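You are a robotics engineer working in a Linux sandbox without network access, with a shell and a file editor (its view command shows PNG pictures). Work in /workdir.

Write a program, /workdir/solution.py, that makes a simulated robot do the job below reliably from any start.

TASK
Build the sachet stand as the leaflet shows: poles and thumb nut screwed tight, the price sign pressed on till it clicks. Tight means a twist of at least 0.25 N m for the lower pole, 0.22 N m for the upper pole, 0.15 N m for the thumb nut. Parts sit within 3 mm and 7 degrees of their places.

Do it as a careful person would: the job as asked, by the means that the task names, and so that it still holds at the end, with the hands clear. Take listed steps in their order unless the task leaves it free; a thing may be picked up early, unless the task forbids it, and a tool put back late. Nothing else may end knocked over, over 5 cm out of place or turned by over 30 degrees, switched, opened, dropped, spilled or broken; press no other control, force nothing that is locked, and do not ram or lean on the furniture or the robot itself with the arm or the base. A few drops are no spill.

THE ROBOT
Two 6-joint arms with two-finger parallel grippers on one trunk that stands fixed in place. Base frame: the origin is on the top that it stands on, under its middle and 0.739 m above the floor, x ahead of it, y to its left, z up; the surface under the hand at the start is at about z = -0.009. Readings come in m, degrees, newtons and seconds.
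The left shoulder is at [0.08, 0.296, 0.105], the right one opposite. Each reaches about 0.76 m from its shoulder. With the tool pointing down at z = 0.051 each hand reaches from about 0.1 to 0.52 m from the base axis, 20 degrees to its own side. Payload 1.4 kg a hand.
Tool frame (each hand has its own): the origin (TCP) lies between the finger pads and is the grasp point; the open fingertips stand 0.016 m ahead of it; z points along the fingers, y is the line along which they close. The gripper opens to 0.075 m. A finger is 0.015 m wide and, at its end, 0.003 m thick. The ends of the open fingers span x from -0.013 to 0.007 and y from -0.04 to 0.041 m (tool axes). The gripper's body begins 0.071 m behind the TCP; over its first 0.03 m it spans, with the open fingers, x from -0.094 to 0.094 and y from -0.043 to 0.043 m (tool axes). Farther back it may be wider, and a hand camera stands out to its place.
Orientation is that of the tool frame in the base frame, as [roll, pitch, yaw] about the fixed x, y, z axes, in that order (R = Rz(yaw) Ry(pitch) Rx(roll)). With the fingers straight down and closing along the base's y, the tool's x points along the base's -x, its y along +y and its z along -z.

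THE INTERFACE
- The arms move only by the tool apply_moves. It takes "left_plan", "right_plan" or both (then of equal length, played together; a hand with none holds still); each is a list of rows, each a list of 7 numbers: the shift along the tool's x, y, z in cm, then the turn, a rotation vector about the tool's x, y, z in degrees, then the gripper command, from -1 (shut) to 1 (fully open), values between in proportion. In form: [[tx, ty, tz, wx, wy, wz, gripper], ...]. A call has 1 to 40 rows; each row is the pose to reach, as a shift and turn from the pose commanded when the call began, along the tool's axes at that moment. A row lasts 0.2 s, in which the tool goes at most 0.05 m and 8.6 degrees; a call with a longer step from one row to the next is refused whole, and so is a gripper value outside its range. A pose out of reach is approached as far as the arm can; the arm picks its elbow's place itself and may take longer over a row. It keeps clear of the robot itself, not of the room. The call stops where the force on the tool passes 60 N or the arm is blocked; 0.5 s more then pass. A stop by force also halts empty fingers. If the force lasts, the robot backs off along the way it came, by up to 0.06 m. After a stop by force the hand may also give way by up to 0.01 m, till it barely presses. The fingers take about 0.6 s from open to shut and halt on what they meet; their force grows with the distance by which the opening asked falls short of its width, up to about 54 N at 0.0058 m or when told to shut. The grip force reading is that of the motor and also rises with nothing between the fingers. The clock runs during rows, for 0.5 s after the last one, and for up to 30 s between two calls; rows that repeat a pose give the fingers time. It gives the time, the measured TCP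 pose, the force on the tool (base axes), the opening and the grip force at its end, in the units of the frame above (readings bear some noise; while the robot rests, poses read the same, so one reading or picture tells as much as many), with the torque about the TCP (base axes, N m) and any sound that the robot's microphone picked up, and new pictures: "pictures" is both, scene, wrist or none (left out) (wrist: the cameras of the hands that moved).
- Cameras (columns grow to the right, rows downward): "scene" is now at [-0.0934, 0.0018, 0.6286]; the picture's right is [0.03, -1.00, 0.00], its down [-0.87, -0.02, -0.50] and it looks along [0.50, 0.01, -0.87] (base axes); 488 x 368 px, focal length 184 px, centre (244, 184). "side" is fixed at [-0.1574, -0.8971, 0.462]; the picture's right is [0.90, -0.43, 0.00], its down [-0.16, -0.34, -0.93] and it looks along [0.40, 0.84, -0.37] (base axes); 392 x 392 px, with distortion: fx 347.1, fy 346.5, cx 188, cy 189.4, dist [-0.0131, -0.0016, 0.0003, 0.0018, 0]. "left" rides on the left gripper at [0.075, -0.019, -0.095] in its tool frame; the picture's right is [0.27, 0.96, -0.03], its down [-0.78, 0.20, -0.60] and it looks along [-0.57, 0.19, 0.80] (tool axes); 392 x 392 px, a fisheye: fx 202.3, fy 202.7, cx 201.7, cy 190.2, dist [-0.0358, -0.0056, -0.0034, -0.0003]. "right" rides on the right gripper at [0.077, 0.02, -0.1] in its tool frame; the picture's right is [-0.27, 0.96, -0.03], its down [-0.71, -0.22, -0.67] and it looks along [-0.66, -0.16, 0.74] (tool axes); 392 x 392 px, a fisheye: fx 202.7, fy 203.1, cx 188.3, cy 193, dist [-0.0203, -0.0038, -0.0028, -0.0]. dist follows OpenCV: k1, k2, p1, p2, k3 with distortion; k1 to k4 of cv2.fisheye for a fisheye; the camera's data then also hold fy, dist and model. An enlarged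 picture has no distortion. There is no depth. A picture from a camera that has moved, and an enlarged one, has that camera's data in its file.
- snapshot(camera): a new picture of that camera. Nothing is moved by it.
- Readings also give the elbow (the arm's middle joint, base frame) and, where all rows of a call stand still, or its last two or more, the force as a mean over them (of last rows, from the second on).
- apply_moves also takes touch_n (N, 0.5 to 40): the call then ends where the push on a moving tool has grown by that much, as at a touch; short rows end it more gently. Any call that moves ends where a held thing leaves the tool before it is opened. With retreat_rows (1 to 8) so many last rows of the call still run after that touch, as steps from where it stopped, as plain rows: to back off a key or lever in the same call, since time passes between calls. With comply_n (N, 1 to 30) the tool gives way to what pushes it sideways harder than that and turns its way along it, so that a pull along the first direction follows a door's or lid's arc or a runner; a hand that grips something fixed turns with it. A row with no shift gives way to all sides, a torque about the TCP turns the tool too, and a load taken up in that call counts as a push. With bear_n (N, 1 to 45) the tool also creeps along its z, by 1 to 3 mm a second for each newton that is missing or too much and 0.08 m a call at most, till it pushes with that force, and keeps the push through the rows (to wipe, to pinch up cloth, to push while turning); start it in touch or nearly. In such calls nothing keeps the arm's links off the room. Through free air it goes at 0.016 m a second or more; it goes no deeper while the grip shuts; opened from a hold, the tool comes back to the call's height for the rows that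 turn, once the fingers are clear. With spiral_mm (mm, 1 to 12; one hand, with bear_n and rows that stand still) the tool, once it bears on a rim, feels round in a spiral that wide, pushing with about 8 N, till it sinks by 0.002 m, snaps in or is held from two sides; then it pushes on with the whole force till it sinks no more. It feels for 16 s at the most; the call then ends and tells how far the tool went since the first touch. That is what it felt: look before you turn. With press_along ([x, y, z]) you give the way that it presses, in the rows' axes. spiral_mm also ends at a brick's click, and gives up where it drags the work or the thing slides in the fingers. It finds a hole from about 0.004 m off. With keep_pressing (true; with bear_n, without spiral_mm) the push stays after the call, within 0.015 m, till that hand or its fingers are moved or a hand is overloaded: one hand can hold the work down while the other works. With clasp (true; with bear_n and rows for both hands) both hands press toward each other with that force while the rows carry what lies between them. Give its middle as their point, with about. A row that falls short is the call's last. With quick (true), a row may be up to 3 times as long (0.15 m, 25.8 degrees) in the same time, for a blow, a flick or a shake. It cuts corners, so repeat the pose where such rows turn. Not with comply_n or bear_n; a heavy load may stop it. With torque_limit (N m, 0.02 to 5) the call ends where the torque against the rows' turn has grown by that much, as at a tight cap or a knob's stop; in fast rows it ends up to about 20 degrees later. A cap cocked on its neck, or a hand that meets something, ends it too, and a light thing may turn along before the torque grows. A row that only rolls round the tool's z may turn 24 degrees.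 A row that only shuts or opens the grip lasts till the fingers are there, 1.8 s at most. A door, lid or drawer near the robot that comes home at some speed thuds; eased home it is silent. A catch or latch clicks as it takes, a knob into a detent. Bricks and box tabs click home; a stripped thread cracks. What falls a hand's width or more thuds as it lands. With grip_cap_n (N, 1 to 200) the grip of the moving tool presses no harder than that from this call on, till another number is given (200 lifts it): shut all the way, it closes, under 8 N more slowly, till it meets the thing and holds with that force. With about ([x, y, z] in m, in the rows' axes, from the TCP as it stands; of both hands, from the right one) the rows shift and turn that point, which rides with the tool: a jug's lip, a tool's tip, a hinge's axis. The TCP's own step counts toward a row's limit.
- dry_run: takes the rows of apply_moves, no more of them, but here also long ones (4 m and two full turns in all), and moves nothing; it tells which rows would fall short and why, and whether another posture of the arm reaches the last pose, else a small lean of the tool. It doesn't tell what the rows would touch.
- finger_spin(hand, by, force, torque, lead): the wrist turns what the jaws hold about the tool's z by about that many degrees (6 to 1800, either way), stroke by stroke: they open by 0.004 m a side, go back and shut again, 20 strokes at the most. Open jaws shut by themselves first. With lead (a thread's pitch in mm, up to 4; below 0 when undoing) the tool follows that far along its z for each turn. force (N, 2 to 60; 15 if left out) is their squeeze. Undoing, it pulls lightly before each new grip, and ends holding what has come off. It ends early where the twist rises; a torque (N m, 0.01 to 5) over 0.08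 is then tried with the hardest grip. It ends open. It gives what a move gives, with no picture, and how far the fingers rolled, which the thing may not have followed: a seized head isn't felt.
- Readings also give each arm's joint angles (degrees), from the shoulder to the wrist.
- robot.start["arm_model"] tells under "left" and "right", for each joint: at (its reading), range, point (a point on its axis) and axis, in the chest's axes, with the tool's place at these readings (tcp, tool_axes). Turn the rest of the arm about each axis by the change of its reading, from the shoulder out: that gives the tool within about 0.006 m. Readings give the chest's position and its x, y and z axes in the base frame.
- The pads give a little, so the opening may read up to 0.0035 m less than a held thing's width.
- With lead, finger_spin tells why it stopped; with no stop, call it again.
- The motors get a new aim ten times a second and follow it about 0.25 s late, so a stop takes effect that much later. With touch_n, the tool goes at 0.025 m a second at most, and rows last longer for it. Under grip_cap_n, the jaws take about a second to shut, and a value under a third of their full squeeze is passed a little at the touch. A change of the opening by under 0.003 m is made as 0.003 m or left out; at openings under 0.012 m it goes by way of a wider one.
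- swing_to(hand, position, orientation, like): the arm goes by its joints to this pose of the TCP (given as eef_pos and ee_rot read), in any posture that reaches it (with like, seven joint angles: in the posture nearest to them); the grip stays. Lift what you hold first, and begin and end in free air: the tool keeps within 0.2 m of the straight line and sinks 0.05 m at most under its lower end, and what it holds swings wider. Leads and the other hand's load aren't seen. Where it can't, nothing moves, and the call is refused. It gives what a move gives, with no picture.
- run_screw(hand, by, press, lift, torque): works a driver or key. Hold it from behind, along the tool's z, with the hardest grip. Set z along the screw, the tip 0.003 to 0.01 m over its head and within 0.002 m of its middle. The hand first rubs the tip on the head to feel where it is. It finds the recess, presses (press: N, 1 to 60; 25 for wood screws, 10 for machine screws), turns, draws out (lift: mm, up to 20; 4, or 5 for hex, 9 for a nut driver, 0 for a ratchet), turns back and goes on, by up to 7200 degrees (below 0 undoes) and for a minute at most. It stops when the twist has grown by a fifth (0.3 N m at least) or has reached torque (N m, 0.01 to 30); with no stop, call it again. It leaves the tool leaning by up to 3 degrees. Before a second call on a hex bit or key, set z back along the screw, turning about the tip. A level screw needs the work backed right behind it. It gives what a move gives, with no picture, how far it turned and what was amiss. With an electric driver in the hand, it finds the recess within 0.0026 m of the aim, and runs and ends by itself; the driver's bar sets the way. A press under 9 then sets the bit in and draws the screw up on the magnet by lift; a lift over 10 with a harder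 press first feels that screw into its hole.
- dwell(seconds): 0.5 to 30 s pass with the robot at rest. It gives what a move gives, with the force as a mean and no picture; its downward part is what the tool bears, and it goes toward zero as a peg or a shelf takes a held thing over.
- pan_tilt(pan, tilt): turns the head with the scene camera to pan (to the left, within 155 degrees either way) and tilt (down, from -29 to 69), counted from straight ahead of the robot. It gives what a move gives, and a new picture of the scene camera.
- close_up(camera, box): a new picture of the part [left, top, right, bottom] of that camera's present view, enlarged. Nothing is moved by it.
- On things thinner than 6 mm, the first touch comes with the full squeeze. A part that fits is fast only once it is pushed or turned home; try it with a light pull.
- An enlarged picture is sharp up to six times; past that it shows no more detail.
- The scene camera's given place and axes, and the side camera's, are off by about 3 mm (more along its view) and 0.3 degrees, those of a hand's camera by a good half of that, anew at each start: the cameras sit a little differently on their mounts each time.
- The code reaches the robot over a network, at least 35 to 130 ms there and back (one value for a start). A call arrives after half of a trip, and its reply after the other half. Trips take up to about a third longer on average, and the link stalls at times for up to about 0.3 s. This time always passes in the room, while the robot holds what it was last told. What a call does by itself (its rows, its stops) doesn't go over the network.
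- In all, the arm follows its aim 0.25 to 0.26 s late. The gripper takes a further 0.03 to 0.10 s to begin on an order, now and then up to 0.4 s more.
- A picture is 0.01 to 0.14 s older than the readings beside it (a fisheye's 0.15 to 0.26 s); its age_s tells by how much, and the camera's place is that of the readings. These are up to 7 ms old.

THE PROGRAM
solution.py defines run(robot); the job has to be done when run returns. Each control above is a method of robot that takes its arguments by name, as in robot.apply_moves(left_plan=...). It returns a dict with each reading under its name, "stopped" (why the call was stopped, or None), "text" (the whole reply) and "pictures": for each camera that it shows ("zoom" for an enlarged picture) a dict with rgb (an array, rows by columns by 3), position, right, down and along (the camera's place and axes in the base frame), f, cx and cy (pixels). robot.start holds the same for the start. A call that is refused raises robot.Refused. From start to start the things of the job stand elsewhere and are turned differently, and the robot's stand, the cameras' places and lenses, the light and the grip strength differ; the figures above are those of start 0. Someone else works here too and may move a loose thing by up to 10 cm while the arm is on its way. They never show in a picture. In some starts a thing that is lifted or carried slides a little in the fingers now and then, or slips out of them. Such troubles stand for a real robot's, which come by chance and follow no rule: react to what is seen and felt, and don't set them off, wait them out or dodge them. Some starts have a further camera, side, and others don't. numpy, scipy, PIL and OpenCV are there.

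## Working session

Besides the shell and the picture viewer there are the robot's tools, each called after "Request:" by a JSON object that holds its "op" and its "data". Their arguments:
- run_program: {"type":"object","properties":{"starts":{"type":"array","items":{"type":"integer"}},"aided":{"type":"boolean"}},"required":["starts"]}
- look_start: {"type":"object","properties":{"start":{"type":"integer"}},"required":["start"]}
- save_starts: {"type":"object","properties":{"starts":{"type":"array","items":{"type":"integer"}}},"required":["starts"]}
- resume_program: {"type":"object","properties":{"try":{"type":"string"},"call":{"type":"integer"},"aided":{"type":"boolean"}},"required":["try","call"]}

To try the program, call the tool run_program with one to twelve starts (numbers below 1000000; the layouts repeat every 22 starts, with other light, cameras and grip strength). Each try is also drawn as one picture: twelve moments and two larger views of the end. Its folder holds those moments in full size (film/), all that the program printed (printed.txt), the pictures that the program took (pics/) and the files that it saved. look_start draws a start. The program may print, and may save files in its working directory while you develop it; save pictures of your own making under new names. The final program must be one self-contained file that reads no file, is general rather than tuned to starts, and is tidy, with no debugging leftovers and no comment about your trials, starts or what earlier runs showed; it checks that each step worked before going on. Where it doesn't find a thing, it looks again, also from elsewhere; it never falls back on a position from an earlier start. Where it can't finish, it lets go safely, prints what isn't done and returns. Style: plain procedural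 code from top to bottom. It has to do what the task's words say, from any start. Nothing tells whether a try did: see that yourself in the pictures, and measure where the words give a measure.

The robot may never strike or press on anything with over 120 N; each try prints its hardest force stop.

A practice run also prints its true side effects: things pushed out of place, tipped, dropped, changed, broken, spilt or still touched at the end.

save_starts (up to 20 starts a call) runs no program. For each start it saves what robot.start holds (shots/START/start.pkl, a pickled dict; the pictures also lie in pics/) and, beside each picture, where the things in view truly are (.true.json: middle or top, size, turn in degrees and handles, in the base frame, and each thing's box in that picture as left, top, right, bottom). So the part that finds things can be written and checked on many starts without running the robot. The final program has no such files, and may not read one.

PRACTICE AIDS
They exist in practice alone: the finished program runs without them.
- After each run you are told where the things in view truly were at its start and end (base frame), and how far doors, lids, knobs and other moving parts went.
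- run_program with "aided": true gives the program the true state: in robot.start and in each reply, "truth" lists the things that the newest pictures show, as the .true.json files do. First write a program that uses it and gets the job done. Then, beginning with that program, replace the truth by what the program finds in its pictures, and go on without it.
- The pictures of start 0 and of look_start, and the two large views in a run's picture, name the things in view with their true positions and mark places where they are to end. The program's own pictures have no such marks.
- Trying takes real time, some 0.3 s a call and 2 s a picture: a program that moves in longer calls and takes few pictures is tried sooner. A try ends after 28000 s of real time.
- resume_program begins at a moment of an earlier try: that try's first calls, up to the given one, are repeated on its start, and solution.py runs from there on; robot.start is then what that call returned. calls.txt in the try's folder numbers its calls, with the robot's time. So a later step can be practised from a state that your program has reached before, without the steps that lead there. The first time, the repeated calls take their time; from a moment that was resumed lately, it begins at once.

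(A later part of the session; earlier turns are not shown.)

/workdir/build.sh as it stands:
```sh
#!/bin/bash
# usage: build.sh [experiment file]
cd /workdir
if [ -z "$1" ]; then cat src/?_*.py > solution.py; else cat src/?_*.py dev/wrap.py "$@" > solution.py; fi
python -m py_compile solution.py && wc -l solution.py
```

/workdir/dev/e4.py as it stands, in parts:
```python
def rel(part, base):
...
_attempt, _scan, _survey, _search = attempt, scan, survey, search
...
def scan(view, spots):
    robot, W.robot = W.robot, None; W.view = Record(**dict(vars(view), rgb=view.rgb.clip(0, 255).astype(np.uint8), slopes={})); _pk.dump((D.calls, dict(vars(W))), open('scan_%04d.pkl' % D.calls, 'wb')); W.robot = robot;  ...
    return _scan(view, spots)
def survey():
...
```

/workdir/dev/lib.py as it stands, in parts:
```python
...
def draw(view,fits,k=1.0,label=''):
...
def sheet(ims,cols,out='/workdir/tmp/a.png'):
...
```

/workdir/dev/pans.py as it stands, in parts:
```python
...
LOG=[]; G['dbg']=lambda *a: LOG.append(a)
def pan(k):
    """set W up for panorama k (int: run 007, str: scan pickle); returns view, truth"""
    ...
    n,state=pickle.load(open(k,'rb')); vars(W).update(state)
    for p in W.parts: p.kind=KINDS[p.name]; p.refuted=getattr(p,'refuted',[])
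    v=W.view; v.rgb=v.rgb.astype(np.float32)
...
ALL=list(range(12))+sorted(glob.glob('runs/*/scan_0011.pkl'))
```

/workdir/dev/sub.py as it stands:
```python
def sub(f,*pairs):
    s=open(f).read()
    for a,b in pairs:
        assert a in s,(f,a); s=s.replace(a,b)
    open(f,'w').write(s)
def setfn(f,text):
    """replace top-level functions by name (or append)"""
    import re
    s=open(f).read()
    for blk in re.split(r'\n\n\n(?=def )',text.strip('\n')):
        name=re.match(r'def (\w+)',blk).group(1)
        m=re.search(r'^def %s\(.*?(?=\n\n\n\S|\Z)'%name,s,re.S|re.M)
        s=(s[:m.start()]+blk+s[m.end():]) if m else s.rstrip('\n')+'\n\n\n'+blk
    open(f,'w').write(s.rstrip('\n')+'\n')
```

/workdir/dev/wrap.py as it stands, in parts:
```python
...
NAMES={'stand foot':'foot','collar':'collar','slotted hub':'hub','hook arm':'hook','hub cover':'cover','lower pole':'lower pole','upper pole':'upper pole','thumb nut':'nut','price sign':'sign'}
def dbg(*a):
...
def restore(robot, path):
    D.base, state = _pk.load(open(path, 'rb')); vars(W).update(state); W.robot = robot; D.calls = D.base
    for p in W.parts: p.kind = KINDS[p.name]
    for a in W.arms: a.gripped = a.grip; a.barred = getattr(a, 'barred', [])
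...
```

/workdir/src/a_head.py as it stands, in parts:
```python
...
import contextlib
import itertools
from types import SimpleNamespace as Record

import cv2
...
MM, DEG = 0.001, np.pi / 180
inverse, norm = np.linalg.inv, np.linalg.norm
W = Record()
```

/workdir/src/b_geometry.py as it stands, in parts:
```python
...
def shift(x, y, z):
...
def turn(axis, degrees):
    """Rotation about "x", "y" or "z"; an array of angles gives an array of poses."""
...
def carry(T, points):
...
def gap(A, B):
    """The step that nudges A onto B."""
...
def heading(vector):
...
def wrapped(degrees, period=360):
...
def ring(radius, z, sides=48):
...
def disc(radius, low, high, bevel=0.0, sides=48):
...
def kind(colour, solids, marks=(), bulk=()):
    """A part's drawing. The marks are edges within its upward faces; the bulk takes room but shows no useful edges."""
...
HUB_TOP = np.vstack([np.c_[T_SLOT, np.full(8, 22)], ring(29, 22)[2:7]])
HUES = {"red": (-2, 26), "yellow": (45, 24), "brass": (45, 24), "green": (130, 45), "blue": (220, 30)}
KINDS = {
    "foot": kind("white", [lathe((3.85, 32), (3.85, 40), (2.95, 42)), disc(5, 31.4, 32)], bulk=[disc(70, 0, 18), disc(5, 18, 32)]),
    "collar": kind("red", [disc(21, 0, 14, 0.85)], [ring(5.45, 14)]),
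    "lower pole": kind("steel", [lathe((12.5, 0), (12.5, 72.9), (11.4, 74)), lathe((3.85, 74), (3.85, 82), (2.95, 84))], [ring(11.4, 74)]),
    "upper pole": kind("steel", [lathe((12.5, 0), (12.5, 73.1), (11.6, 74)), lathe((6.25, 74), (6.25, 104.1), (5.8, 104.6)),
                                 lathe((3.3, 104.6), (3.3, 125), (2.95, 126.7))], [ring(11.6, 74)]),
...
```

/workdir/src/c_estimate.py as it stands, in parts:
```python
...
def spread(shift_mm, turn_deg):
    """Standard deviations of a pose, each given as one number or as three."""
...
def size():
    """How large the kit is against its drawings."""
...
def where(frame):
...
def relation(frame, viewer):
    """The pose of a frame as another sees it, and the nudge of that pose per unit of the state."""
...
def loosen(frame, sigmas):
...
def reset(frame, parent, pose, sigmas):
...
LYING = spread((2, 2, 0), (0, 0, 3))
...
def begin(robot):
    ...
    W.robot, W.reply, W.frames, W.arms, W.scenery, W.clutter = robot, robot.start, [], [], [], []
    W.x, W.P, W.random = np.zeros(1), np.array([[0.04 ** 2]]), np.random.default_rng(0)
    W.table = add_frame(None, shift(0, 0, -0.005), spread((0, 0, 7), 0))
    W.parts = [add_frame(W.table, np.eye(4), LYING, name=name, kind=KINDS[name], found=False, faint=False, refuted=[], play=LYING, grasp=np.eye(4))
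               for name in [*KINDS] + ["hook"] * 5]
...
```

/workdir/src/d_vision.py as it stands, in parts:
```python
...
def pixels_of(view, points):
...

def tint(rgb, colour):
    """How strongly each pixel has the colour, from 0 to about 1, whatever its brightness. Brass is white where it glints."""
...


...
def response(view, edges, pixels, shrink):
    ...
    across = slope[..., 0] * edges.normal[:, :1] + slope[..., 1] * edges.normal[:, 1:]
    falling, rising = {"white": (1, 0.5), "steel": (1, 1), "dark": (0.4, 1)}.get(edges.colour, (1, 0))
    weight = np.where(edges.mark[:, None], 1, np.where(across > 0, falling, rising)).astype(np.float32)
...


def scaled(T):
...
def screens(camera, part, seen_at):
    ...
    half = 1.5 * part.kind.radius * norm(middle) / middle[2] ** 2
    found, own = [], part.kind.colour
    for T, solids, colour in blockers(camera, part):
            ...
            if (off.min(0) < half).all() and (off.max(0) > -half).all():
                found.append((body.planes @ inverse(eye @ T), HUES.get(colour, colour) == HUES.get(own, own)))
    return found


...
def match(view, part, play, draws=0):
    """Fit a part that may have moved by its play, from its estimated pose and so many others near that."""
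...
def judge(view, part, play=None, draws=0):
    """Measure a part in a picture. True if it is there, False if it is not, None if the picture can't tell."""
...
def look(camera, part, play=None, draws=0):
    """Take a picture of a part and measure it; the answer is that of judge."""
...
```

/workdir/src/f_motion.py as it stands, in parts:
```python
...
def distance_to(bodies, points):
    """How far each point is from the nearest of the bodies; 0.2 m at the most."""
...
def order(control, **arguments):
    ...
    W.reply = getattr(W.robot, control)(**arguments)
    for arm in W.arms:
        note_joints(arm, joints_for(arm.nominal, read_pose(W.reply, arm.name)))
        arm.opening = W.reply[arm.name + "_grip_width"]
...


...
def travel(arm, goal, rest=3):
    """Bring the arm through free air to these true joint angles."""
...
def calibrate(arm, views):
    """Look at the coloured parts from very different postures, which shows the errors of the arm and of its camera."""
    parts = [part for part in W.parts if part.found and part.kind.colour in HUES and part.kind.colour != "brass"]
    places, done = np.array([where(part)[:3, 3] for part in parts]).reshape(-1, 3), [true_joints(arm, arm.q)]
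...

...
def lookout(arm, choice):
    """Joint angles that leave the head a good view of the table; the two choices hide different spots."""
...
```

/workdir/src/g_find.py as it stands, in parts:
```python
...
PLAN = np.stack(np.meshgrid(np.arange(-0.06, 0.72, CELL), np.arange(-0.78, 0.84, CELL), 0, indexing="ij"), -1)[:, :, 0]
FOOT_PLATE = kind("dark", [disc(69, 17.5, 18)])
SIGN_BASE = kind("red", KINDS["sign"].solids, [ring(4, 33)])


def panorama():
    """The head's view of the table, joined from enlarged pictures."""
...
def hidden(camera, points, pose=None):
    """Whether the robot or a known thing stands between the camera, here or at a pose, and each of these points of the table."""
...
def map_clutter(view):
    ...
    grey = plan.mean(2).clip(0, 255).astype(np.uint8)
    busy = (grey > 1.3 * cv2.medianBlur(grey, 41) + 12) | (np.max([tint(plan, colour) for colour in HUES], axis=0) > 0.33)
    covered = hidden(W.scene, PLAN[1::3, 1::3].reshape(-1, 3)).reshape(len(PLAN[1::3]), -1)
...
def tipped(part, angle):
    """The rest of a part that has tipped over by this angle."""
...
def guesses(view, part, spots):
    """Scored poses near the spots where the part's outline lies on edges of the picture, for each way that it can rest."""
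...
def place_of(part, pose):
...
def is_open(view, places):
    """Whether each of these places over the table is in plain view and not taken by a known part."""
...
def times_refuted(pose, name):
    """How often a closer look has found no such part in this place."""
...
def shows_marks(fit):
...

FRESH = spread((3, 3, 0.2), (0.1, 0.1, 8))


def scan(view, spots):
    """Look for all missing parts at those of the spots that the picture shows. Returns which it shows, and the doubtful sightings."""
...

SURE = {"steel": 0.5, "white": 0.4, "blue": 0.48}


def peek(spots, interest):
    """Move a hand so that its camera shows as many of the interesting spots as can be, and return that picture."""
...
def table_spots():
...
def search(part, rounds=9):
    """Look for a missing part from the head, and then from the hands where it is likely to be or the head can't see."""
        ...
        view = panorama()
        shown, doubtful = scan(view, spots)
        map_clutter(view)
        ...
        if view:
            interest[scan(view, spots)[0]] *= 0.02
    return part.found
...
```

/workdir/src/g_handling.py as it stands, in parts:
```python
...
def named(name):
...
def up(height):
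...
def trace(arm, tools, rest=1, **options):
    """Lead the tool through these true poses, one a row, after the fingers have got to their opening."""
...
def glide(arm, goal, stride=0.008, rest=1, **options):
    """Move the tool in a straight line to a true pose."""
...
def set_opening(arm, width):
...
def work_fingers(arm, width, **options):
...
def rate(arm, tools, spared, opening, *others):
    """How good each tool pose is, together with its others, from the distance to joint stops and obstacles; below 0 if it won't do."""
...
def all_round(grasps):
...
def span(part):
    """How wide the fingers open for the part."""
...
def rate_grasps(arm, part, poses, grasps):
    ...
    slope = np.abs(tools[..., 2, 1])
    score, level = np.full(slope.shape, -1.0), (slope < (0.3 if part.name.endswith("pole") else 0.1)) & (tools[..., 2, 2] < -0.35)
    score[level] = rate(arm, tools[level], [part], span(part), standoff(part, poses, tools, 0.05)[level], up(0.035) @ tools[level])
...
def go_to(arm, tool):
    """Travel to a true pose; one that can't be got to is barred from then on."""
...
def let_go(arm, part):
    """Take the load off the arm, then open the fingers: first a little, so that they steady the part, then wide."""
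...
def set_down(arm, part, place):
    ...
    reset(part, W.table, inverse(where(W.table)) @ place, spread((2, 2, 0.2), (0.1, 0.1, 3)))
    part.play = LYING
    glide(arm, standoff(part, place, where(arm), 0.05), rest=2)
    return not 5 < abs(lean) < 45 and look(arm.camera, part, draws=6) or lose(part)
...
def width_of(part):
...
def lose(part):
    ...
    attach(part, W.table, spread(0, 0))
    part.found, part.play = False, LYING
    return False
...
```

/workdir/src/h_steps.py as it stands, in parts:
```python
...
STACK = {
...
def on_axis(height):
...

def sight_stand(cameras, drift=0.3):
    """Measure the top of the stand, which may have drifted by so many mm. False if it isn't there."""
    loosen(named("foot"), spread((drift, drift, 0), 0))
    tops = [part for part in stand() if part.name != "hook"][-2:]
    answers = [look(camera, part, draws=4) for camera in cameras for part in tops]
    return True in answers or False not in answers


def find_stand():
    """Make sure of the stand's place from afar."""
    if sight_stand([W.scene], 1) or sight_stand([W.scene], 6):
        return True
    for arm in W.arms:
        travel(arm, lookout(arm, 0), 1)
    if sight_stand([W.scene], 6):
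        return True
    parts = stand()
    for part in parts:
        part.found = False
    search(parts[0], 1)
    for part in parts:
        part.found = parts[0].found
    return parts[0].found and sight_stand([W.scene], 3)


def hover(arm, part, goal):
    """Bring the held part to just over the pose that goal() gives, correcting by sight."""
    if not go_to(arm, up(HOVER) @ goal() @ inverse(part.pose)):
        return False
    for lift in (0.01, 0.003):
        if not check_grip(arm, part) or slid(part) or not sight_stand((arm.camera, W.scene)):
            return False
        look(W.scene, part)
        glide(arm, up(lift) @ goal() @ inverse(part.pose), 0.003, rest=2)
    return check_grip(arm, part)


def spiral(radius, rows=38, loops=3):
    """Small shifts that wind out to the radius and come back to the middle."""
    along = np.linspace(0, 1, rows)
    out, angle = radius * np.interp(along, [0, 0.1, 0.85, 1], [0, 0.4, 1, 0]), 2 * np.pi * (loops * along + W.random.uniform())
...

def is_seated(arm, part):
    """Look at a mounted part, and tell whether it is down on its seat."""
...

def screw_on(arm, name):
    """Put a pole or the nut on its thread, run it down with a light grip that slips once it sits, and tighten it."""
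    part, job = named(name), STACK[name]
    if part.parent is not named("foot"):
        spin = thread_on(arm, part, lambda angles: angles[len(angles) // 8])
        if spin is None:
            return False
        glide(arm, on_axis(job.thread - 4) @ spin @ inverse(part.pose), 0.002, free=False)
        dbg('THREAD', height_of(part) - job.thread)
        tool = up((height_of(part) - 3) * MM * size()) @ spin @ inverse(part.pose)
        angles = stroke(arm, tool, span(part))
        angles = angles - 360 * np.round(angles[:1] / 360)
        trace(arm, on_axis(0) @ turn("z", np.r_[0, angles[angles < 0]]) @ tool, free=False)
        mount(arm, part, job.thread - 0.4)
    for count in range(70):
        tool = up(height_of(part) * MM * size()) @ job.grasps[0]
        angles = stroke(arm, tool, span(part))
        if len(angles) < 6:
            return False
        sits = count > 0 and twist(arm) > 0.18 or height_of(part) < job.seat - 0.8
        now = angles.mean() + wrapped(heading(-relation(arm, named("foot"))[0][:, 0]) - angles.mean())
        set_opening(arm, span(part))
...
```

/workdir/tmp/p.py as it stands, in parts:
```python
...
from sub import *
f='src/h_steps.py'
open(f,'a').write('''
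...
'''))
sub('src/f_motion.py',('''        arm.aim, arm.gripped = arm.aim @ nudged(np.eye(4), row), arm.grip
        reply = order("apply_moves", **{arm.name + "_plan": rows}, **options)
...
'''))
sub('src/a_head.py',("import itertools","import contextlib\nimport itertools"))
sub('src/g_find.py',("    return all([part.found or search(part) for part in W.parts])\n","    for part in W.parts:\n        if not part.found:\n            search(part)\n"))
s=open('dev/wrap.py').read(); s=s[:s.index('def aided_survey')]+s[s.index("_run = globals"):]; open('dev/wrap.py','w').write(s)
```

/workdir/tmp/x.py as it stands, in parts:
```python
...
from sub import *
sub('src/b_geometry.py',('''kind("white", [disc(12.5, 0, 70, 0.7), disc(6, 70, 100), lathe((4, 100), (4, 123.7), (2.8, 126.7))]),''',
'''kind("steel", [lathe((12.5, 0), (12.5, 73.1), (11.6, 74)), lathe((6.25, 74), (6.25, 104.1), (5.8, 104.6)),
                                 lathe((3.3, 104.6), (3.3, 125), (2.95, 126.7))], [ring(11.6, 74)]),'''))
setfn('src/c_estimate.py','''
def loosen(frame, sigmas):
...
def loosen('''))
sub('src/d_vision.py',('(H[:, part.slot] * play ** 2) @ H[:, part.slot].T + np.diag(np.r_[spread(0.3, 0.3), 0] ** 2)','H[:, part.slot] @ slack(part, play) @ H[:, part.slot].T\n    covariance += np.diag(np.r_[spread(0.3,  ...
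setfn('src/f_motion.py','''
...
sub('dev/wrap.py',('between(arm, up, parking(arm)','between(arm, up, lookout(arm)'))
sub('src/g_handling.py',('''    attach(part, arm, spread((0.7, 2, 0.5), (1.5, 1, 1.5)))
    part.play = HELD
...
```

```bash
cd /workdir && for d in runs/01[2-9]*; do n=$(grep -c "PLAN.*\(left\|right\)" $d/dbg.txt); c=$(tail -1 $d/dbg.txt | cut -d' ' -f1); echo "$d $c plans $n drops: $(grep 'left the tool' $d/dbg.txt | sed -E 's/^(\[[0-9]+\]).* t ([0-9.]+) (\[[^]]*\]).*(in row [0-9]+).*/\1 t\2 \3 \4/' | tr '\n' ';')"; done; ./dv 019_start7 0 100 'SEARCH|TRUTH|STEP' 150
```

```text
runs/012_start0  plans 0 drops: 
runs/013_start0 [191] plans 0 drops: 
runs/014_start0 [198] plans 0 drops: 
runs/015_start0  plans 0 drops: 
runs/015_start2  plans 0 drops: 
runs/015_start6  plans 0 drops: 
runs/016_start0 [675] plans 21 drops: [577] t1141.7 [0.3799, -0.1612, 0.2162] in row 20;
runs/016_start2  plans 4 drops: 
runs/016_start6  plans 27 drops: 
runs/017_start0  plans 14 drops: 
runs/017_start2  plans 10 drops: [366] t645.9 [0.2528, -0.1126, 0.1893] in row 6;
runs/017_start6  plans 14 drops: 
runs/018_start0  plans 73 drops: [129] t167.4 [0.402, -0.2923, 0.036] in row 24;
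runs/018_start2  plans 81 drops: 
runs/018_start3  plans 87 drops: 
runs/018_start6  plans 78 drops: 
runs/019_start11 [134] plans 144 drops: 
runs/019_start3 [116] plans 1 drops: 
runs/019_start7 [1254] plans 25 drops: [970] t1534.5 [0.1902, 0.2803, 0.4118] in row 9;
runs/019_start9 [296] plans 22 drops: 
[93] STEP collar True
```

```bash
cd /workdir && python - <<'E'
import sys; sys.path.insert(0,'dev')
from sub import *
f='src/g_find.py'
sub(f,('FOOT_PLATE = kind("dark", [disc(69, 17.5, 18)])','FOOT_PLATE = kind("steel", [disc(69.5, 17.5, 18)])'),
('''FRESH = spread((3, 3, 0.2), (0.1, 0.1, 8))


''',''),('''SURE = {"steel": 0.5, "white": 0.4, "blue": 0.48}


''',''),
('''[ring(4, 33)])
''','''[ring(4, 33)])
SURE = {"steel": 0.5, "white": 0.5, "blue": 0.48}
FRESH, AWRY = spread((3, 3, 0.2), (0.1, 0.1, 8)), spread(4, (10, 10, 8))
'''))
sub('src/d_vision.py',(''', "dark": (0.4, 1)''',''))
setfn(f,'''def is_open(view, part, places):
    """Whether the camera sees each of these places apart from the known parts that have this one's colour."""
    taken = [(relation(other, W.table)[0], body, size()) for other in W.parts for body in other.kind.bodies
             if other.found and hue_of(other.kind.colour) == hue_of(part.kind.colour)]
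    rays = relation(view.camera, W.table)[0][:3, 3] - places
    return distance_to(taken, places + np.arange(-0.02, 0.24, 0.005)[:, None, None] * rays / rays[:, 2:]).min(0) > 5 * MM


def lodged(view, part, pose):
    """The pose moved along the line of sight till the part rests on the table or on a known part, and its distance from such parts."""
    middle, corners = place_of(part, pose), carry(scaled(pose), part.kind.corners)
    ray = relation(view.camera, W.table)[0][:3, 3] - middle
    steps = (np.arange(0, 0.04, 0.002) - corners[:, 2].min())[:, None] * ray / ray[2]
    others = [(relation(other, W.table)[0], body, size()) for other in W.parts if other.found for body in other.kind.bodies]
    room = distance_to(others, np.r_[corners, (corners + middle) / 2, [middle]] + steps[:, None]).min(1)
    first = np.argmax(room > np.r_[-3 * MM, np.full(len(room) - 1, -1 * MM)])
    return shift(*steps[first]) @ pose, room[first]


def merit(fit):
    return fit.support * fit.share ** 0.3 if fit and fit.share > 0.45 else 0


def refined(view, part, pose):
    """A guess fitted to the picture. A part that touches another may lean on it."""
    eye, pose = relation(view.camera, W.table)[0], lodged(view, part, pose)[0]
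    reset(part, W.table, pose, FRESH)
    fit = match(view, part, spread((2, 2, 0), (0, 0, 15)), 10) if part.name == "hub" else match(view, part, LYING, 2)
    if not merit(fit):
        return Record(name=part.name, score=0, pose=pose, awry=False)
    spin = turn("z", heading((eye @ fit.pose @ inverse(pose))[:, 0]))
    pose, room = lodged(view, part, shift(*place_of(part, eye @ fit.pose)) @ spin @ shift(*-place_of(part, pose)) @ pose)
    awry = room < 4 * MM or times_refuted(pose, part.name) > 0
    if awry:
        reset(part, W.table, pose, FRESH)
        leaning = match(view, part, 1.5 * AWRY, 40)
        if merit(leaning) > merit(fit) + 0.05:
            fit, pose = leaning, lodged(view, part, eye @ leaning.pose)[0]
    score, upright = merit(fit) + 0.03 * pose[2, 2] + 0.05 * (part.name == "upper pole"), pose[2, 2] > 0.7
    dbg('MARK', part.name, round(score, 2), pose[:3, 3], fit.edges.mark.any() and round(fit.weight[fit.edges.mark].mean(), 2), round(fit.weight[~fit.edges.mark].mean(), 2))
    if upright and part.name == "sign":
        pose = pose @ tipped(part, 180 * shows_marks(match(view, Record(**dict(vars(part), pose=pose, kind=SIGN_BASE)), LYING)))
    elif upright and part.name == "hub" and not shows_marks(fit):
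        score, pose = fit.weight[~fit.edges.mark].mean() - 0.25, pose @ tipped(part, 180)
    elif upright and part.name == "collar" and not shows_marks(fit):
        score -= 0.3
    return Record(name=part.name, score=score, pose=pose, awry=awry)


def with_stud(view, foot, score, pose):
    """A guess at the foot's plate, checked against its stud as long as that is bare."""
    pose = pose @ turn("z", heading(foot.pose[:, 0]))
    if len(stand()) == 1:
        reset(foot, W.table, pose, LYING)
        score = (score + merit(match(view, foot, LYING))) / 2
    return Record(name=foot.name, score=score, pose=pose, awry=False)


def sightings(view, part, spots):
    """The best of the guesses that differ from each other, each with its score and its pose on the table."""
    tried, ranked = [], sorted(guesses(view, part, spots), key=lambda guess: -guess[0])
    for score, pose in itertools.compress(ranked, ranked and is_open(view, part, np.array([place_of(part, pose) for _, pose in ranked]))):
        alike = [other for other in tried if norm(place_of(part, other) - place_of(part, pose)) < 0.02]
        if score > 0.2 and len(alike) < 6 and all(norm(gap(other, pose)[3:]) > 20 * DEG for other in alike):
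            tried.append(pose)
            yield with_stud(view, part, score, pose) if part.name == "foot" else refined(view, part, pose)
            if len(tried) == (48 if part.name == "hook" else 12):
                return


def missing():
    return [part for part in W.parts if not part.found and part.parent is W.table]


def scan(view, spots, lenience=0.0):
    """Look for all missing parts at those of the spots that the picture shows. Returns which it shows, and the doubtful sightings."""
    pixels, doubtful = pixels_of(view, carry(relation(W.table, view.camera)[0], spots)), []
    for colours in HUES, ("white", "steel"), ("steel",):
        shown = ((pixels > 0) & (pixels < view.rgb.shape[1::-1])).all(1) & ~hidden(view.camera, spots + [0, 0, 0.02])
        sought = {part.name: part for part in missing() if part.kind.colour in colours}
        options = [option for part in sought.values() for option in sightings(view, part, spots[shown])]
        for option in sorted(options, key=lambda option: 0.15 * times_refuted(option.pose, option.name) - option.score):
            part = next((part for part in missing() if part.name == option.name), None)
            if part and is_open(view, part, place_of(part, option.pose)[None])[0]:
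                reset(part, W.table, option.pose, AWRY if option.awry else FRESH)
                covered, part.awry = any(other.parent is part for other in W.parts), option.awry
                part.found = option.score > SURE.get(part.kind.colour, 0.6) - lenience and (covered or judge(view, part) is not False)
                doubtful += [(option.score, place_of(part, option.pose))] * (not part.found)
                dbg('OPTION', part.name, round(option.score, 2), option.pose[:3, 3], round(heading(option.pose[:, 0])), option.pose[2, :3], option.awry, part.found)
    return shown, doubtful
''')
sub(f,('shown, doubtful = scan(view, spots)','shown, doubtful = scan(view, spots, 0.02 * count)'),('interest[scan(view, spots)[0]]','interest[scan(view, spots, 0.02 * count)[0]]'))
sub('src/d_vision.py',('HUES.get(colour, colour) == HUES.get(own, own)','hue_of(colour) == hue_of(part.kind.colour)'),('found, own = [], part.kind.colour','found = []'),
('''def tint(rgb''','''def hue_of(colour):
    return HUES.get(colour, colour)


def tint(rgb'''))
sub('src/c_estimate.py',('faint=False, refuted=[]','faint=False, awry=False, refuted=[]'),('''    W.x, W.P, W.random =''','''    W.stand_seen, W.clicked = True, False
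    W.x, W.P, W.random ='''))
sub('src/g_handling.py',('(slope < (0.3 if part.name.endswith("pole") else 0.1))','(slope < (0.5 if part.awry else 0.3 if part.name.endswith("pole") else 0.1))'),
('''    part.play = LYING
    glide''','''    part.play, part.awry = LYING, False
    glide'''))
sub('src/f_motion.py',('''    for arm in W.arms:
        note_joints''','''    for sound in re.findall(r"\\b(click|snap|pop)\\b", W.reply["text"].partition("heard")[2].partition("\\n")[0]):
        W.clicked = sound != "pop"
    for arm in W.arms:
        note_joints'''))
sub('src/a_head.py',('import itertools\n','import itertools\nimport re\n'))
f='src/h_steps.py'
setfn(f,'''def sight_stand(cameras, drift=0.3):
    """Measure the top of the stand, which may have drifted by so many mm. False if it wasn't there when last in view."""
    loosen(named("foot"), spread((drift, drift, 0), 0))
    tops = [part for part in stand() if part.name != "hook"][-2:]
    answers = [look(camera, part, draws=4) for camera in cameras for part in tops]
    W.stand_seen = True in answers or W.stand_seen and False not in answers
    return W.stand_seen


def find_stand():
    """Make sure of the stand's place from afar, and search for it if it has been moved."""
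    if W.stand_seen and sight_stand([W.scene], 1):
        return True
    for arm in W.arms:
        travel(arm, lookout(arm, 0), 1)
    foot, hub, parts = named("foot"), named("hub"), stand()
    before = foot.pose
    for part in parts:
        part.found = False
    found = search(foot, 6 if len(parts) < 4 else 1)
    for part in parts:
        part.found = True
    if not found:
        reset(foot, W.table, before, FRESH)
    if hub.parent is foot:
        loosen(hub, spread(0, (0, 0, 15)))
        look(W.scene, hub, draws=30)
    W.stand_seen = False
    W.stand_seen = sight_stand([W.scene]) or found
    return W.stand_seen


def press_on(arm, name):
    """Put the sign on the stud and press harder and harder till it clicks."""
    part, seat = named(name), STACK[name].seat
    if part.parent is not named("foot"):
        W.clicked = False
        spin = thread_on(arm, part, middle_of)
        if spin is None:
            return False
        glide(arm, on_axis(seat) @ spin @ inverse(part.pose), 0.002, free=False)
    elif reach_for(arm, [part], all_round(STACK[name].grasps)):
        work_fingers(arm, 0)
    else:
        return False
    tool = where(arm)
    for force in range(6, 40, 4):
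        if W.clicked or not bear(arm, tool, force):
            break
        dbg('PRESS', force, rel(part, named('foot')), height_of(part))
    bear(arm, up(-1.5 * MM) @ tool, 0)
    mount(arm, part, seat + 2 * (not W.clicked))
    withdraw(arm)
    return is_seated(arm, part) and W.clicked


def turn_hub(arm):
    """Turn the hub by one of its hooks, or by its rim if it has none."""
    hooks = [part for part in W.parts if part.parent is named("hub")]
    part = reach_for(arm, hooks, [HOOK_GRASP]) if hooks else reach_for(arm, [named("hub")], all_round(STACK["hub"].grasps))
    if part:
        work_fingers(arm, 0)
        bring_slot(arm)
        let_go(arm, part)
        withdraw(arm)
        sight_stand((arm.camera, W.scene))
''')
sub(f,('''def is_seated(''','''def reach_for(arm, parts, grasps):
    """Bring the open fingers round one of these parts of the stand, by the handiest of the grasps. Returns that part, or None."""
    if not find_stand():
        return None
    choices = list(itertools.product(parts, grasps))
    part, grasp = choices[rate(arm, np.array([where(part) @ grasp for part, grasp in choices]), stand(), span(parts[0])).argmax()]
    set_opening(arm, span(part))
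    near = go_to(arm, where(part) @ grasp @ up(-0.04)) and sight_stand([arm.camera])
    return part if near and glide(arm, where(part) @ grasp, 0.005) else None


def is_seated('''))
setfn(f,'''def screw_on(arm, name):
    """Put a pole or the nut on its thread, run it down and tighten it."""
    part, job = named(name), STACK[name]
    if part.parent is not named("foot"):
        spin = thread_on(arm, part, lambda angles: angles[len(angles) // 8])
        if spin is None:
            return False
        glide(arm, on_axis(job.thread - 4) @ spin @ inverse(part.pose), 0.002, free=False)
        dbg('THREAD', height_of(part) - job.thread)
        tool = up((height_of(part) - 3) * MM * size()) @ spin @ inverse(part.pose)
        angles = stroke(arm, tool, span(part))
        angles = angles - 360 * np.round(angles[:1] / 360)
        trace(arm, on_axis(0) @ turn("z", np.r_[0, angles[angles < 0]]) @ tool, free=False)
        mount(arm, part, job.thread - 0.4)
    elif not reach_for(arm, [part], all_round(job.grasps)):
        return False
    tight = run_down(arm, part)
    work_fingers(arm, span(part), grip_cap_n=200)
    withdraw(arm)
    return tight and is_seated(arm, part)
''')
sub(f,('''def screw_on(''','''def run_down(arm, part):
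    """Turn the part stroke by stroke with a light grip, which slips once it sits; then tighten it. True if it is tight."""
    job = STACK[part.name]
    for count in range(70):
        tool = up(height_of(part) * MM * size()) @ job.grasps[0]
        angles = stroke(arm, tool, span(part))
        if len(angles) < 6:
            return False
        sits = count > 0 and twist(arm) > 0.18 or height_of(part) < job.seat - 0.8
        now = angles.mean() + wrapped(heading(-relation(arm, named("foot"))[0][:, 0]) - angles.mean())
        set_opening(arm, span(part))
        trace(arm, on_axis(0) @ turn("z", np.linspace(now, angles[0], int(abs(angles[0] - now) / 7) + 2)) @ tool, rest=2)
        if sits or count % 3 == 0:
            loosen(part, spread((0, 0, 0.4), (0, 0, 10)))
            if not sight_stand([arm.camera], 0.5) or height_of(part) > job.thread + 8:
                return False
        if sits and height_of(part) < job.seat + 2.5 and tighten(arm, job.torque) > job.torque + 0.1:
            let_go(arm, part)
            return True
        set_opening(arm, 0)
        trace(arm, on_axis(0) @ turn("z", angles) @ tool, free=False, grip_cap_n=17 if part.name == "nut" else 22)
        dbg('TWIST', count, round(twist(arm), 2), 'h', round(height_of(part) - job.seat, 1), len(angles))
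        if arm.opening < width_of(part) / 2:
            return lose(part)
        swept = angles[0] - angles[-1]
        part.pose = up(-PITCH * MM * swept / 360) @ turn("z", -swept) @ part.pose
    return False


def screw_on('''))
sub('dev/e4.py',('def scan(view, spots):','def scan(view, spots, *a):'),('_scan(view, spots)','_scan(view, spots, *a)'))
sub('dev/wrap.py',("p.kind = KINDS[p.name]","p.kind = KINDS[p.name]; p.refuted = getattr(p, 'refuted', []); p.awry = getattr(p, 'awry', False)"))
E
grep -n "^def " src/g_find.py | tr '\n' ' '
cat > dev/tf.py <<'E'
from pans import *
for k in ALL[int(sys.argv[1])::2] if len(sys.argv)==2 else [a for a in ALL if any(s in str(a) for s in sys.argv[2:])][int(sys.argv[1])::2]:
    view,T=pan(k); t0=time.time(); scan(view,table_spots()); out='%s t%.0f miss %s awry %s | '%(str(k)[5:-14] or k,time.time()-t0,[p.name for p in W.parts if not p.found],[p.name for p in W.parts if p.awry])
    for n in KINDS:
        o=[l for l in LOG if l[0]=='OPTION' and l[1]==n]; acc=[l for l in o if l[-1]]
        out+='%s %.2f '%(n[:3],min([l[2] for l in acc],default=0))
    print(out.replace('0.','.'),flush=True)
    for p in W.parts:
        if p.found and T:
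            m=place_of(p,where(p)); t=min([t for t in T if NAMES.get(t['name'])==p.name],key=lambda t:norm(m-t['centre']),default=None)
            if t is None or norm((m-t['centre'])[:2])>.016 or (t['tilt']>45)!=(where(p)[2,2]<.5) or p.name=='hook' and abs(wrapped(heading(where(p)[:,0])-t['yaw']))>6: print('   BAD',p.name,m,round(where(p)[2,2],1),round(heading(where(p)[:,0])),t and (t['centre'],t['yaw'],t['tilt']))
E
cat > par <<'E'
#!/bin/bash
s=$1; shift; cd /workdir; (python $s 0 "$@" > tmp/o0 2>&1 & python $s 1 "$@" > tmp/o1 2>&1; wait); cat tmp/o0 tmp/o1
E
chmod +x par; ./par dev/tf.py
```

```text
13:def panorama(): 26:def from_above(view): 33:def straight_edge(plan, facing, length, xs, ys): 47:def map_room(view): 62:def hidden(camera, points, pose=None): 72:def map_clutter(view): 87:def resting(part, rotation): 93:def tipped(part, angle): 98:def on_plane(view, pixels, height): 105:def guesses(view, part, spots): 130:def place_of(part, pose): 134:def is_open(view, part, places): 142:def times_refuted(pose, name): 147:def shows_marks(fit): 151:def refined(view, part, pose): 177:def sightings(view, part, spots): 189:def scan(view, spots, lenience=0.0): 207:def peek(spots, interest): 220:def table_spots(): 226:def search(part, rounds=9): 250:def survey(): 271:def lodged(view, part, pose): 282:def merit(fit): 286:def with_stud(view, foot, score, pose): 295:def missing(): 0 t13 miss ['sign'] awry [] | foo .65 col .94 low .74 upp .77 hub .68 hoo .85 cov .82 nut .79 sig .00 
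2 t16 miss ['sign', 'hook'] awry [] | foo .70 col .91 low .74 upp .77 hub .74 hoo .81 cov .84 nut .79 sig .00 
4 t12 miss [] awry ['lower pole'] | foo .64 col .89 low .73 upp .81 hub .61 hoo .90 cov .90 nut .83 sig .80 
   BAD lower pole [0.423 0.245 0.03 ] -0.3 -51 ([0.272, -0.259, 0.012], 12.0, 90)
6 t15 miss ['hub'] awry ['lower pole'] | foo .62 col .91 low .69 upp .77 hub .00 hoo .88 cov .83 nut .81 sig .84 
   BAD lower pole [0.289 0.35  0.037] -0.1 -161 ([0.437, 0.177, 0.004], 137.0, 90)
   BAD sign [0.5   0.227 0.014] 1.0 -14 ([0.517, 0.229, 0.009], -167.0, 0)
8 t17 miss [] awry [] | foo .64 col .84 low .69 upp .79 hub .67 hoo .85 cov .86 nut .80 sig .83 
10 t18 miss [] awry [] | foo .75 col .91 low .78 upp .87 hub .72 hoo .84 cov .88 nut .80 sig .83 
019_start11 t19 miss [] awry [] | foo .68 col .93 low .73 upp .83 hub .71 hoo .88 cov .85 nut .68 sig .77 
019_start7 t19 miss [] awry [] | foo .72 col .93 low .76 upp .85 hub .73 hoo .75 cov .85 nut .81 sig .64 
1 t19 miss [] awry [] | foo .67 col .86 low .65 upp .76 hub .69 hoo .85 cov .83 nut .81 sig .79 
3 t16 miss [] awry [] | foo .64 col .92 low .68 upp .84 hub .74 hoo .73 cov .85 nut .79 sig .83 
   BAD lower pole [0.343 0.371 0.006] 0.0 58 ([0.328, 0.356, 0.011], -124.0, 90)
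5 t14 miss ['hub', 'hook', 'hook', 'hook'] awry [] | foo .67 col .84 low .73 upp .81 hub .00 hoo .85 cov .89 nut .74 sig .81 
7 t18 miss [] awry [] | foo .75 col .93 low .75 upp .84 hub .75 hoo .75 cov .87 nut .80 sig .65 
9 t20 miss [] awry ['lower pole'] | foo .59 col .80 low .65 upp .82 hub .74 hoo .82 cov .83 nut .77 sig .86 
   BAD lower pole [0.217 0.021 0.028] -0.2 61 ([0.298, 0.24, 0.006], -172.0, 90)
11 t17 miss [] awry [] | foo .69 col .90 low .74 upp .82 hub .73 hoo .87 cov .75 nut .68 sig .73 
019_start3 t18 miss [] awry ['lower pole'] | foo .66 col .90 low .73 upp .83 hub .75 hoo .72 cov .84 nut .79 sig .85 
019_start9 t22 miss [] awry ['lower pole'] | foo .57 col .81 low .70 upp .83 hub .74 hoo .80 cov .81 nut .77 sig .87 
```

```bash
cd /workdir && cat >> dev/sub.py <<'E'
def movefn(f,name,before):
    import re
    s=open(f).read()
    m=re.search(r'^def %s\(.*?(?=\n\n\n\S|\n*\Z)'%name,s,re.S|re.M); blk=m.group(0)
    s=s[:m.start()-3]+s[m.end():]
    i=s.index('def %s('%before); s=s[:i]+blk+'\n\n\n'+s[i:]
    open(f,'w').write(s.rstrip('\n')+'\n')
E
python - <<'E'
import sys; sys.path.insert(0,'dev')
from sub import *
f='src/g_find.py'
for a,b in (('lodged','refined'),('merit','refined'),('with_stud','sightings'),('missing','scan')): movefn(f,a,b)
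sub(f,('''    """A guess fitted to the picture. A part that touches another may lean on it."""
''','''    """A guess fitted to the picture. A part that has got lost and now touches another may lean on it."""
'''),('awry = room < 4 * MM or times_refuted(pose, part.name) > 0','awry = part.lost and (room < 4 * MM or times_refuted(pose, part.name) > 0)'),
('np.arange(0, 0.04, 0.002) - corners','np.arange(20 if part.lost else 1) * 2 * MM - corners'),
('''    if not merit(fit):
''','''    if not merit(fit) or part.kind.colour not in HUES and is_coloured(view, fit):
'''),
('''def merit(fit):''','''def is_coloured(view, fit):
    inside = ((fit.edges.pixels + fit.edges.pixels.mean(0)) / 2).astype(int)
    return max(np.median(tint(view.rgb[None, inside[:, 1], inside[:, 0]], colour)) for colour in ("red", "yellow", "green", "blue")) > 0.35


def merit(fit):'''),
('merit(fit) + 0.03 * pose[2, 2] + 0.05 * (part.name == "upper pole")','merit(fit) + 0.03 * pose[2, 2] + 0.05 * (part.name == "upper pole") - 0.05 * awry'),
('for colour in HUES], axis=0) > 0.33)','for colour in PAINTS], axis=0) > 0.33)'),('for colour in ("red", "yellow", "green", "blue"))','for colour in PAINTS)'))
sub('src/b_geometry.py',('HUES = {"red": (-2, 26), "yellow": (45, 24), "brass": (45, 24), "green": (130, 45), "blue": (220, 30)}','PAINTS = {"red": (-2, 26), "yellow": (45, 24), "green": (130, 45), "blue": (220, 30)}\nHUES = dict(PAINTS, brass=PAINTS["yellow"])'))
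sub('src/f_motion.py',('part.kind.colour in HUES and part.kind.colour != "brass"','part.kind.colour in PAINTS'))
sub('src/c_estimate.py',('faint=False, awry=False','faint=False, lost=False, awry=False'))
sub('src/g_handling.py',('part.found, part.play = False, LYING','part.found, part.lost, part.play = False, True, LYING'))
sub('dev/wrap.py',("p.awry = getattr(p, 'awry', False)","p.awry = getattr(p, 'awry', False); p.lost = getattr(p, 'lost', False)"))
sub('dev/pans.py',("p.refuted=getattr(p,'refuted',[])","p.refuted=getattr(p,'refuted',[]); p.awry=False; p.lost=getattr(p,'lost',False)"))
sub('dev/tf.py',("t0=time.time(); ","t0=time.time(); [setattr(p,'lost',True) for p in W.parts if os.environ.get('LOST')]; "))
E
LOST=1 ./par dev/tf.py | grep -v "miss \[\] awry \[\]"
cat > dev/t1.py <<'E'
from pans import *
view,T=pan(sys.argv[1]); 
for p in missing(): p.lost=True
ms=missing(); scan(view,table_spots())
for l in LOG:
    if l[0]=='OPTION': print(*l)
ims=[]
for p in ms:
    if p.found:
        fit=match(view,p,LYING); u=fit.edges.pixels.mean(0).astype(int); im=draw(view,[fit],4.0)
        ims.append(im[max(0,4*u[1]-300):4*u[1]+300,max(0,4*u[0]-300):4*u[0]+300])
sheet(ims or [view.rgb.clip(0,255).astype(np.uint8)],3)
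E
python dev/t1.py runs/019_start7/scan_0979.pkl
```

```text
0 t14 miss ['sign'] awry [] | foo .65 col .94 low .74 upp .77 hub .68 hoo .85 cov .82 nut .79 sig .00 
2 t16 miss ['sign', 'hook'] awry [] | foo .70 col .91 low .74 upp .77 hub .74 hoo .81 cov .84 nut .79 sig .00 
6 t13 miss ['hub'] awry [] | foo .62 col .91 low .66 upp .77 hub .00 hoo .88 cov .83 nut .81 sig .84 
   BAD sign [0.501 0.227 0.014] 1.0 -14 ([0.517, 0.229, 0.009], -167.0, 0)
   BAD lower pole [0.343 0.371 0.006] 0.0 58 ([0.328, 0.356, 0.011], -124.0, 90)
5 t14 miss ['hub', 'hook', 'hook', 'hook'] awry [] | foo .67 col .84 low .73 upp .81 hub .00 hoo .85 cov .89 nut .74 sig .81 
OPTION sign 0.74 [0.331 0.122 0.027] 23 [ 0.374 -0.089  0.923] True True
```

View /workdir/tmp/a.png

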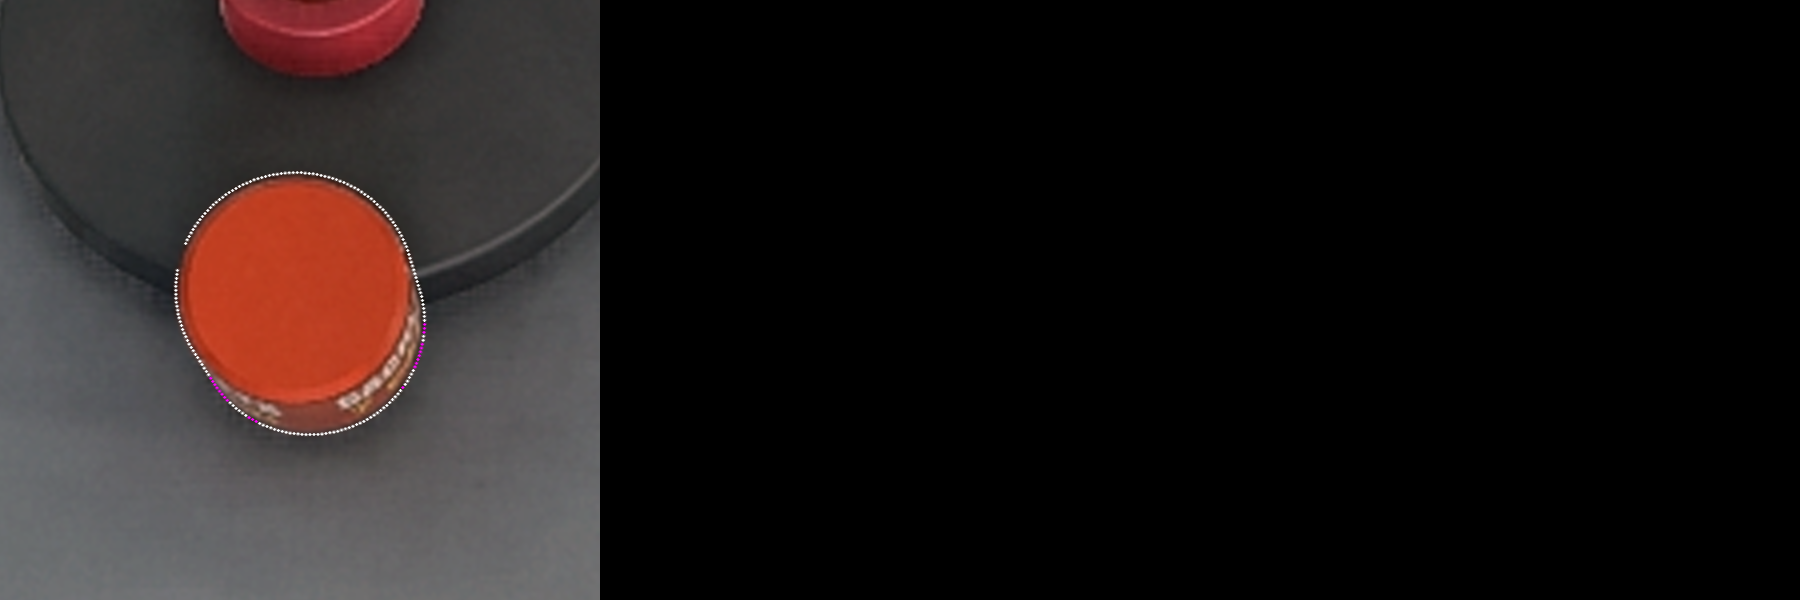

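```bash
cd /workdir && python - <<'E'
import sys; sys.path.insert(0,'dev')
from sub import *
f='src/g_find.py'
sub(f,('def lodged(view, part, pose):','def lodged(view, part, pose, overlap=3 * MM):'),('np.r_[-3 * MM, np.full','np.r_[-overlap, np.full'),
('lodged(view, part, eye @ leaning.pose)[0]','lodged(view, part, eye @ leaning.pose, 8 * MM)[0]'),
('''covered, part.awry = any(other.parent is part for other in W.parts), option.awry
''','''part.awry, part.play = option.awry, AWRY if option.awry else LYING
                covered = any(other.parent is part for other in W.parts)
'''))
E
./build.sh dev/e4.py && timeout 500 ./sim2 0 4 0 | tail -8
```

```text
2130 solution.py
0 picks 18 calls 380 cpu 5  retry:sign FAIL sign [] 
1 picks 17 calls 368 cpu 6  retry:sign FAIL sign [] 
2 picks 18 calls 372 cpu 5  retry:sign FAIL sign [] 
3 picks 32 calls 253 cpu 5  retry:6 FAIL 6 [([0.127, 0.279], 76, 0)] 
```

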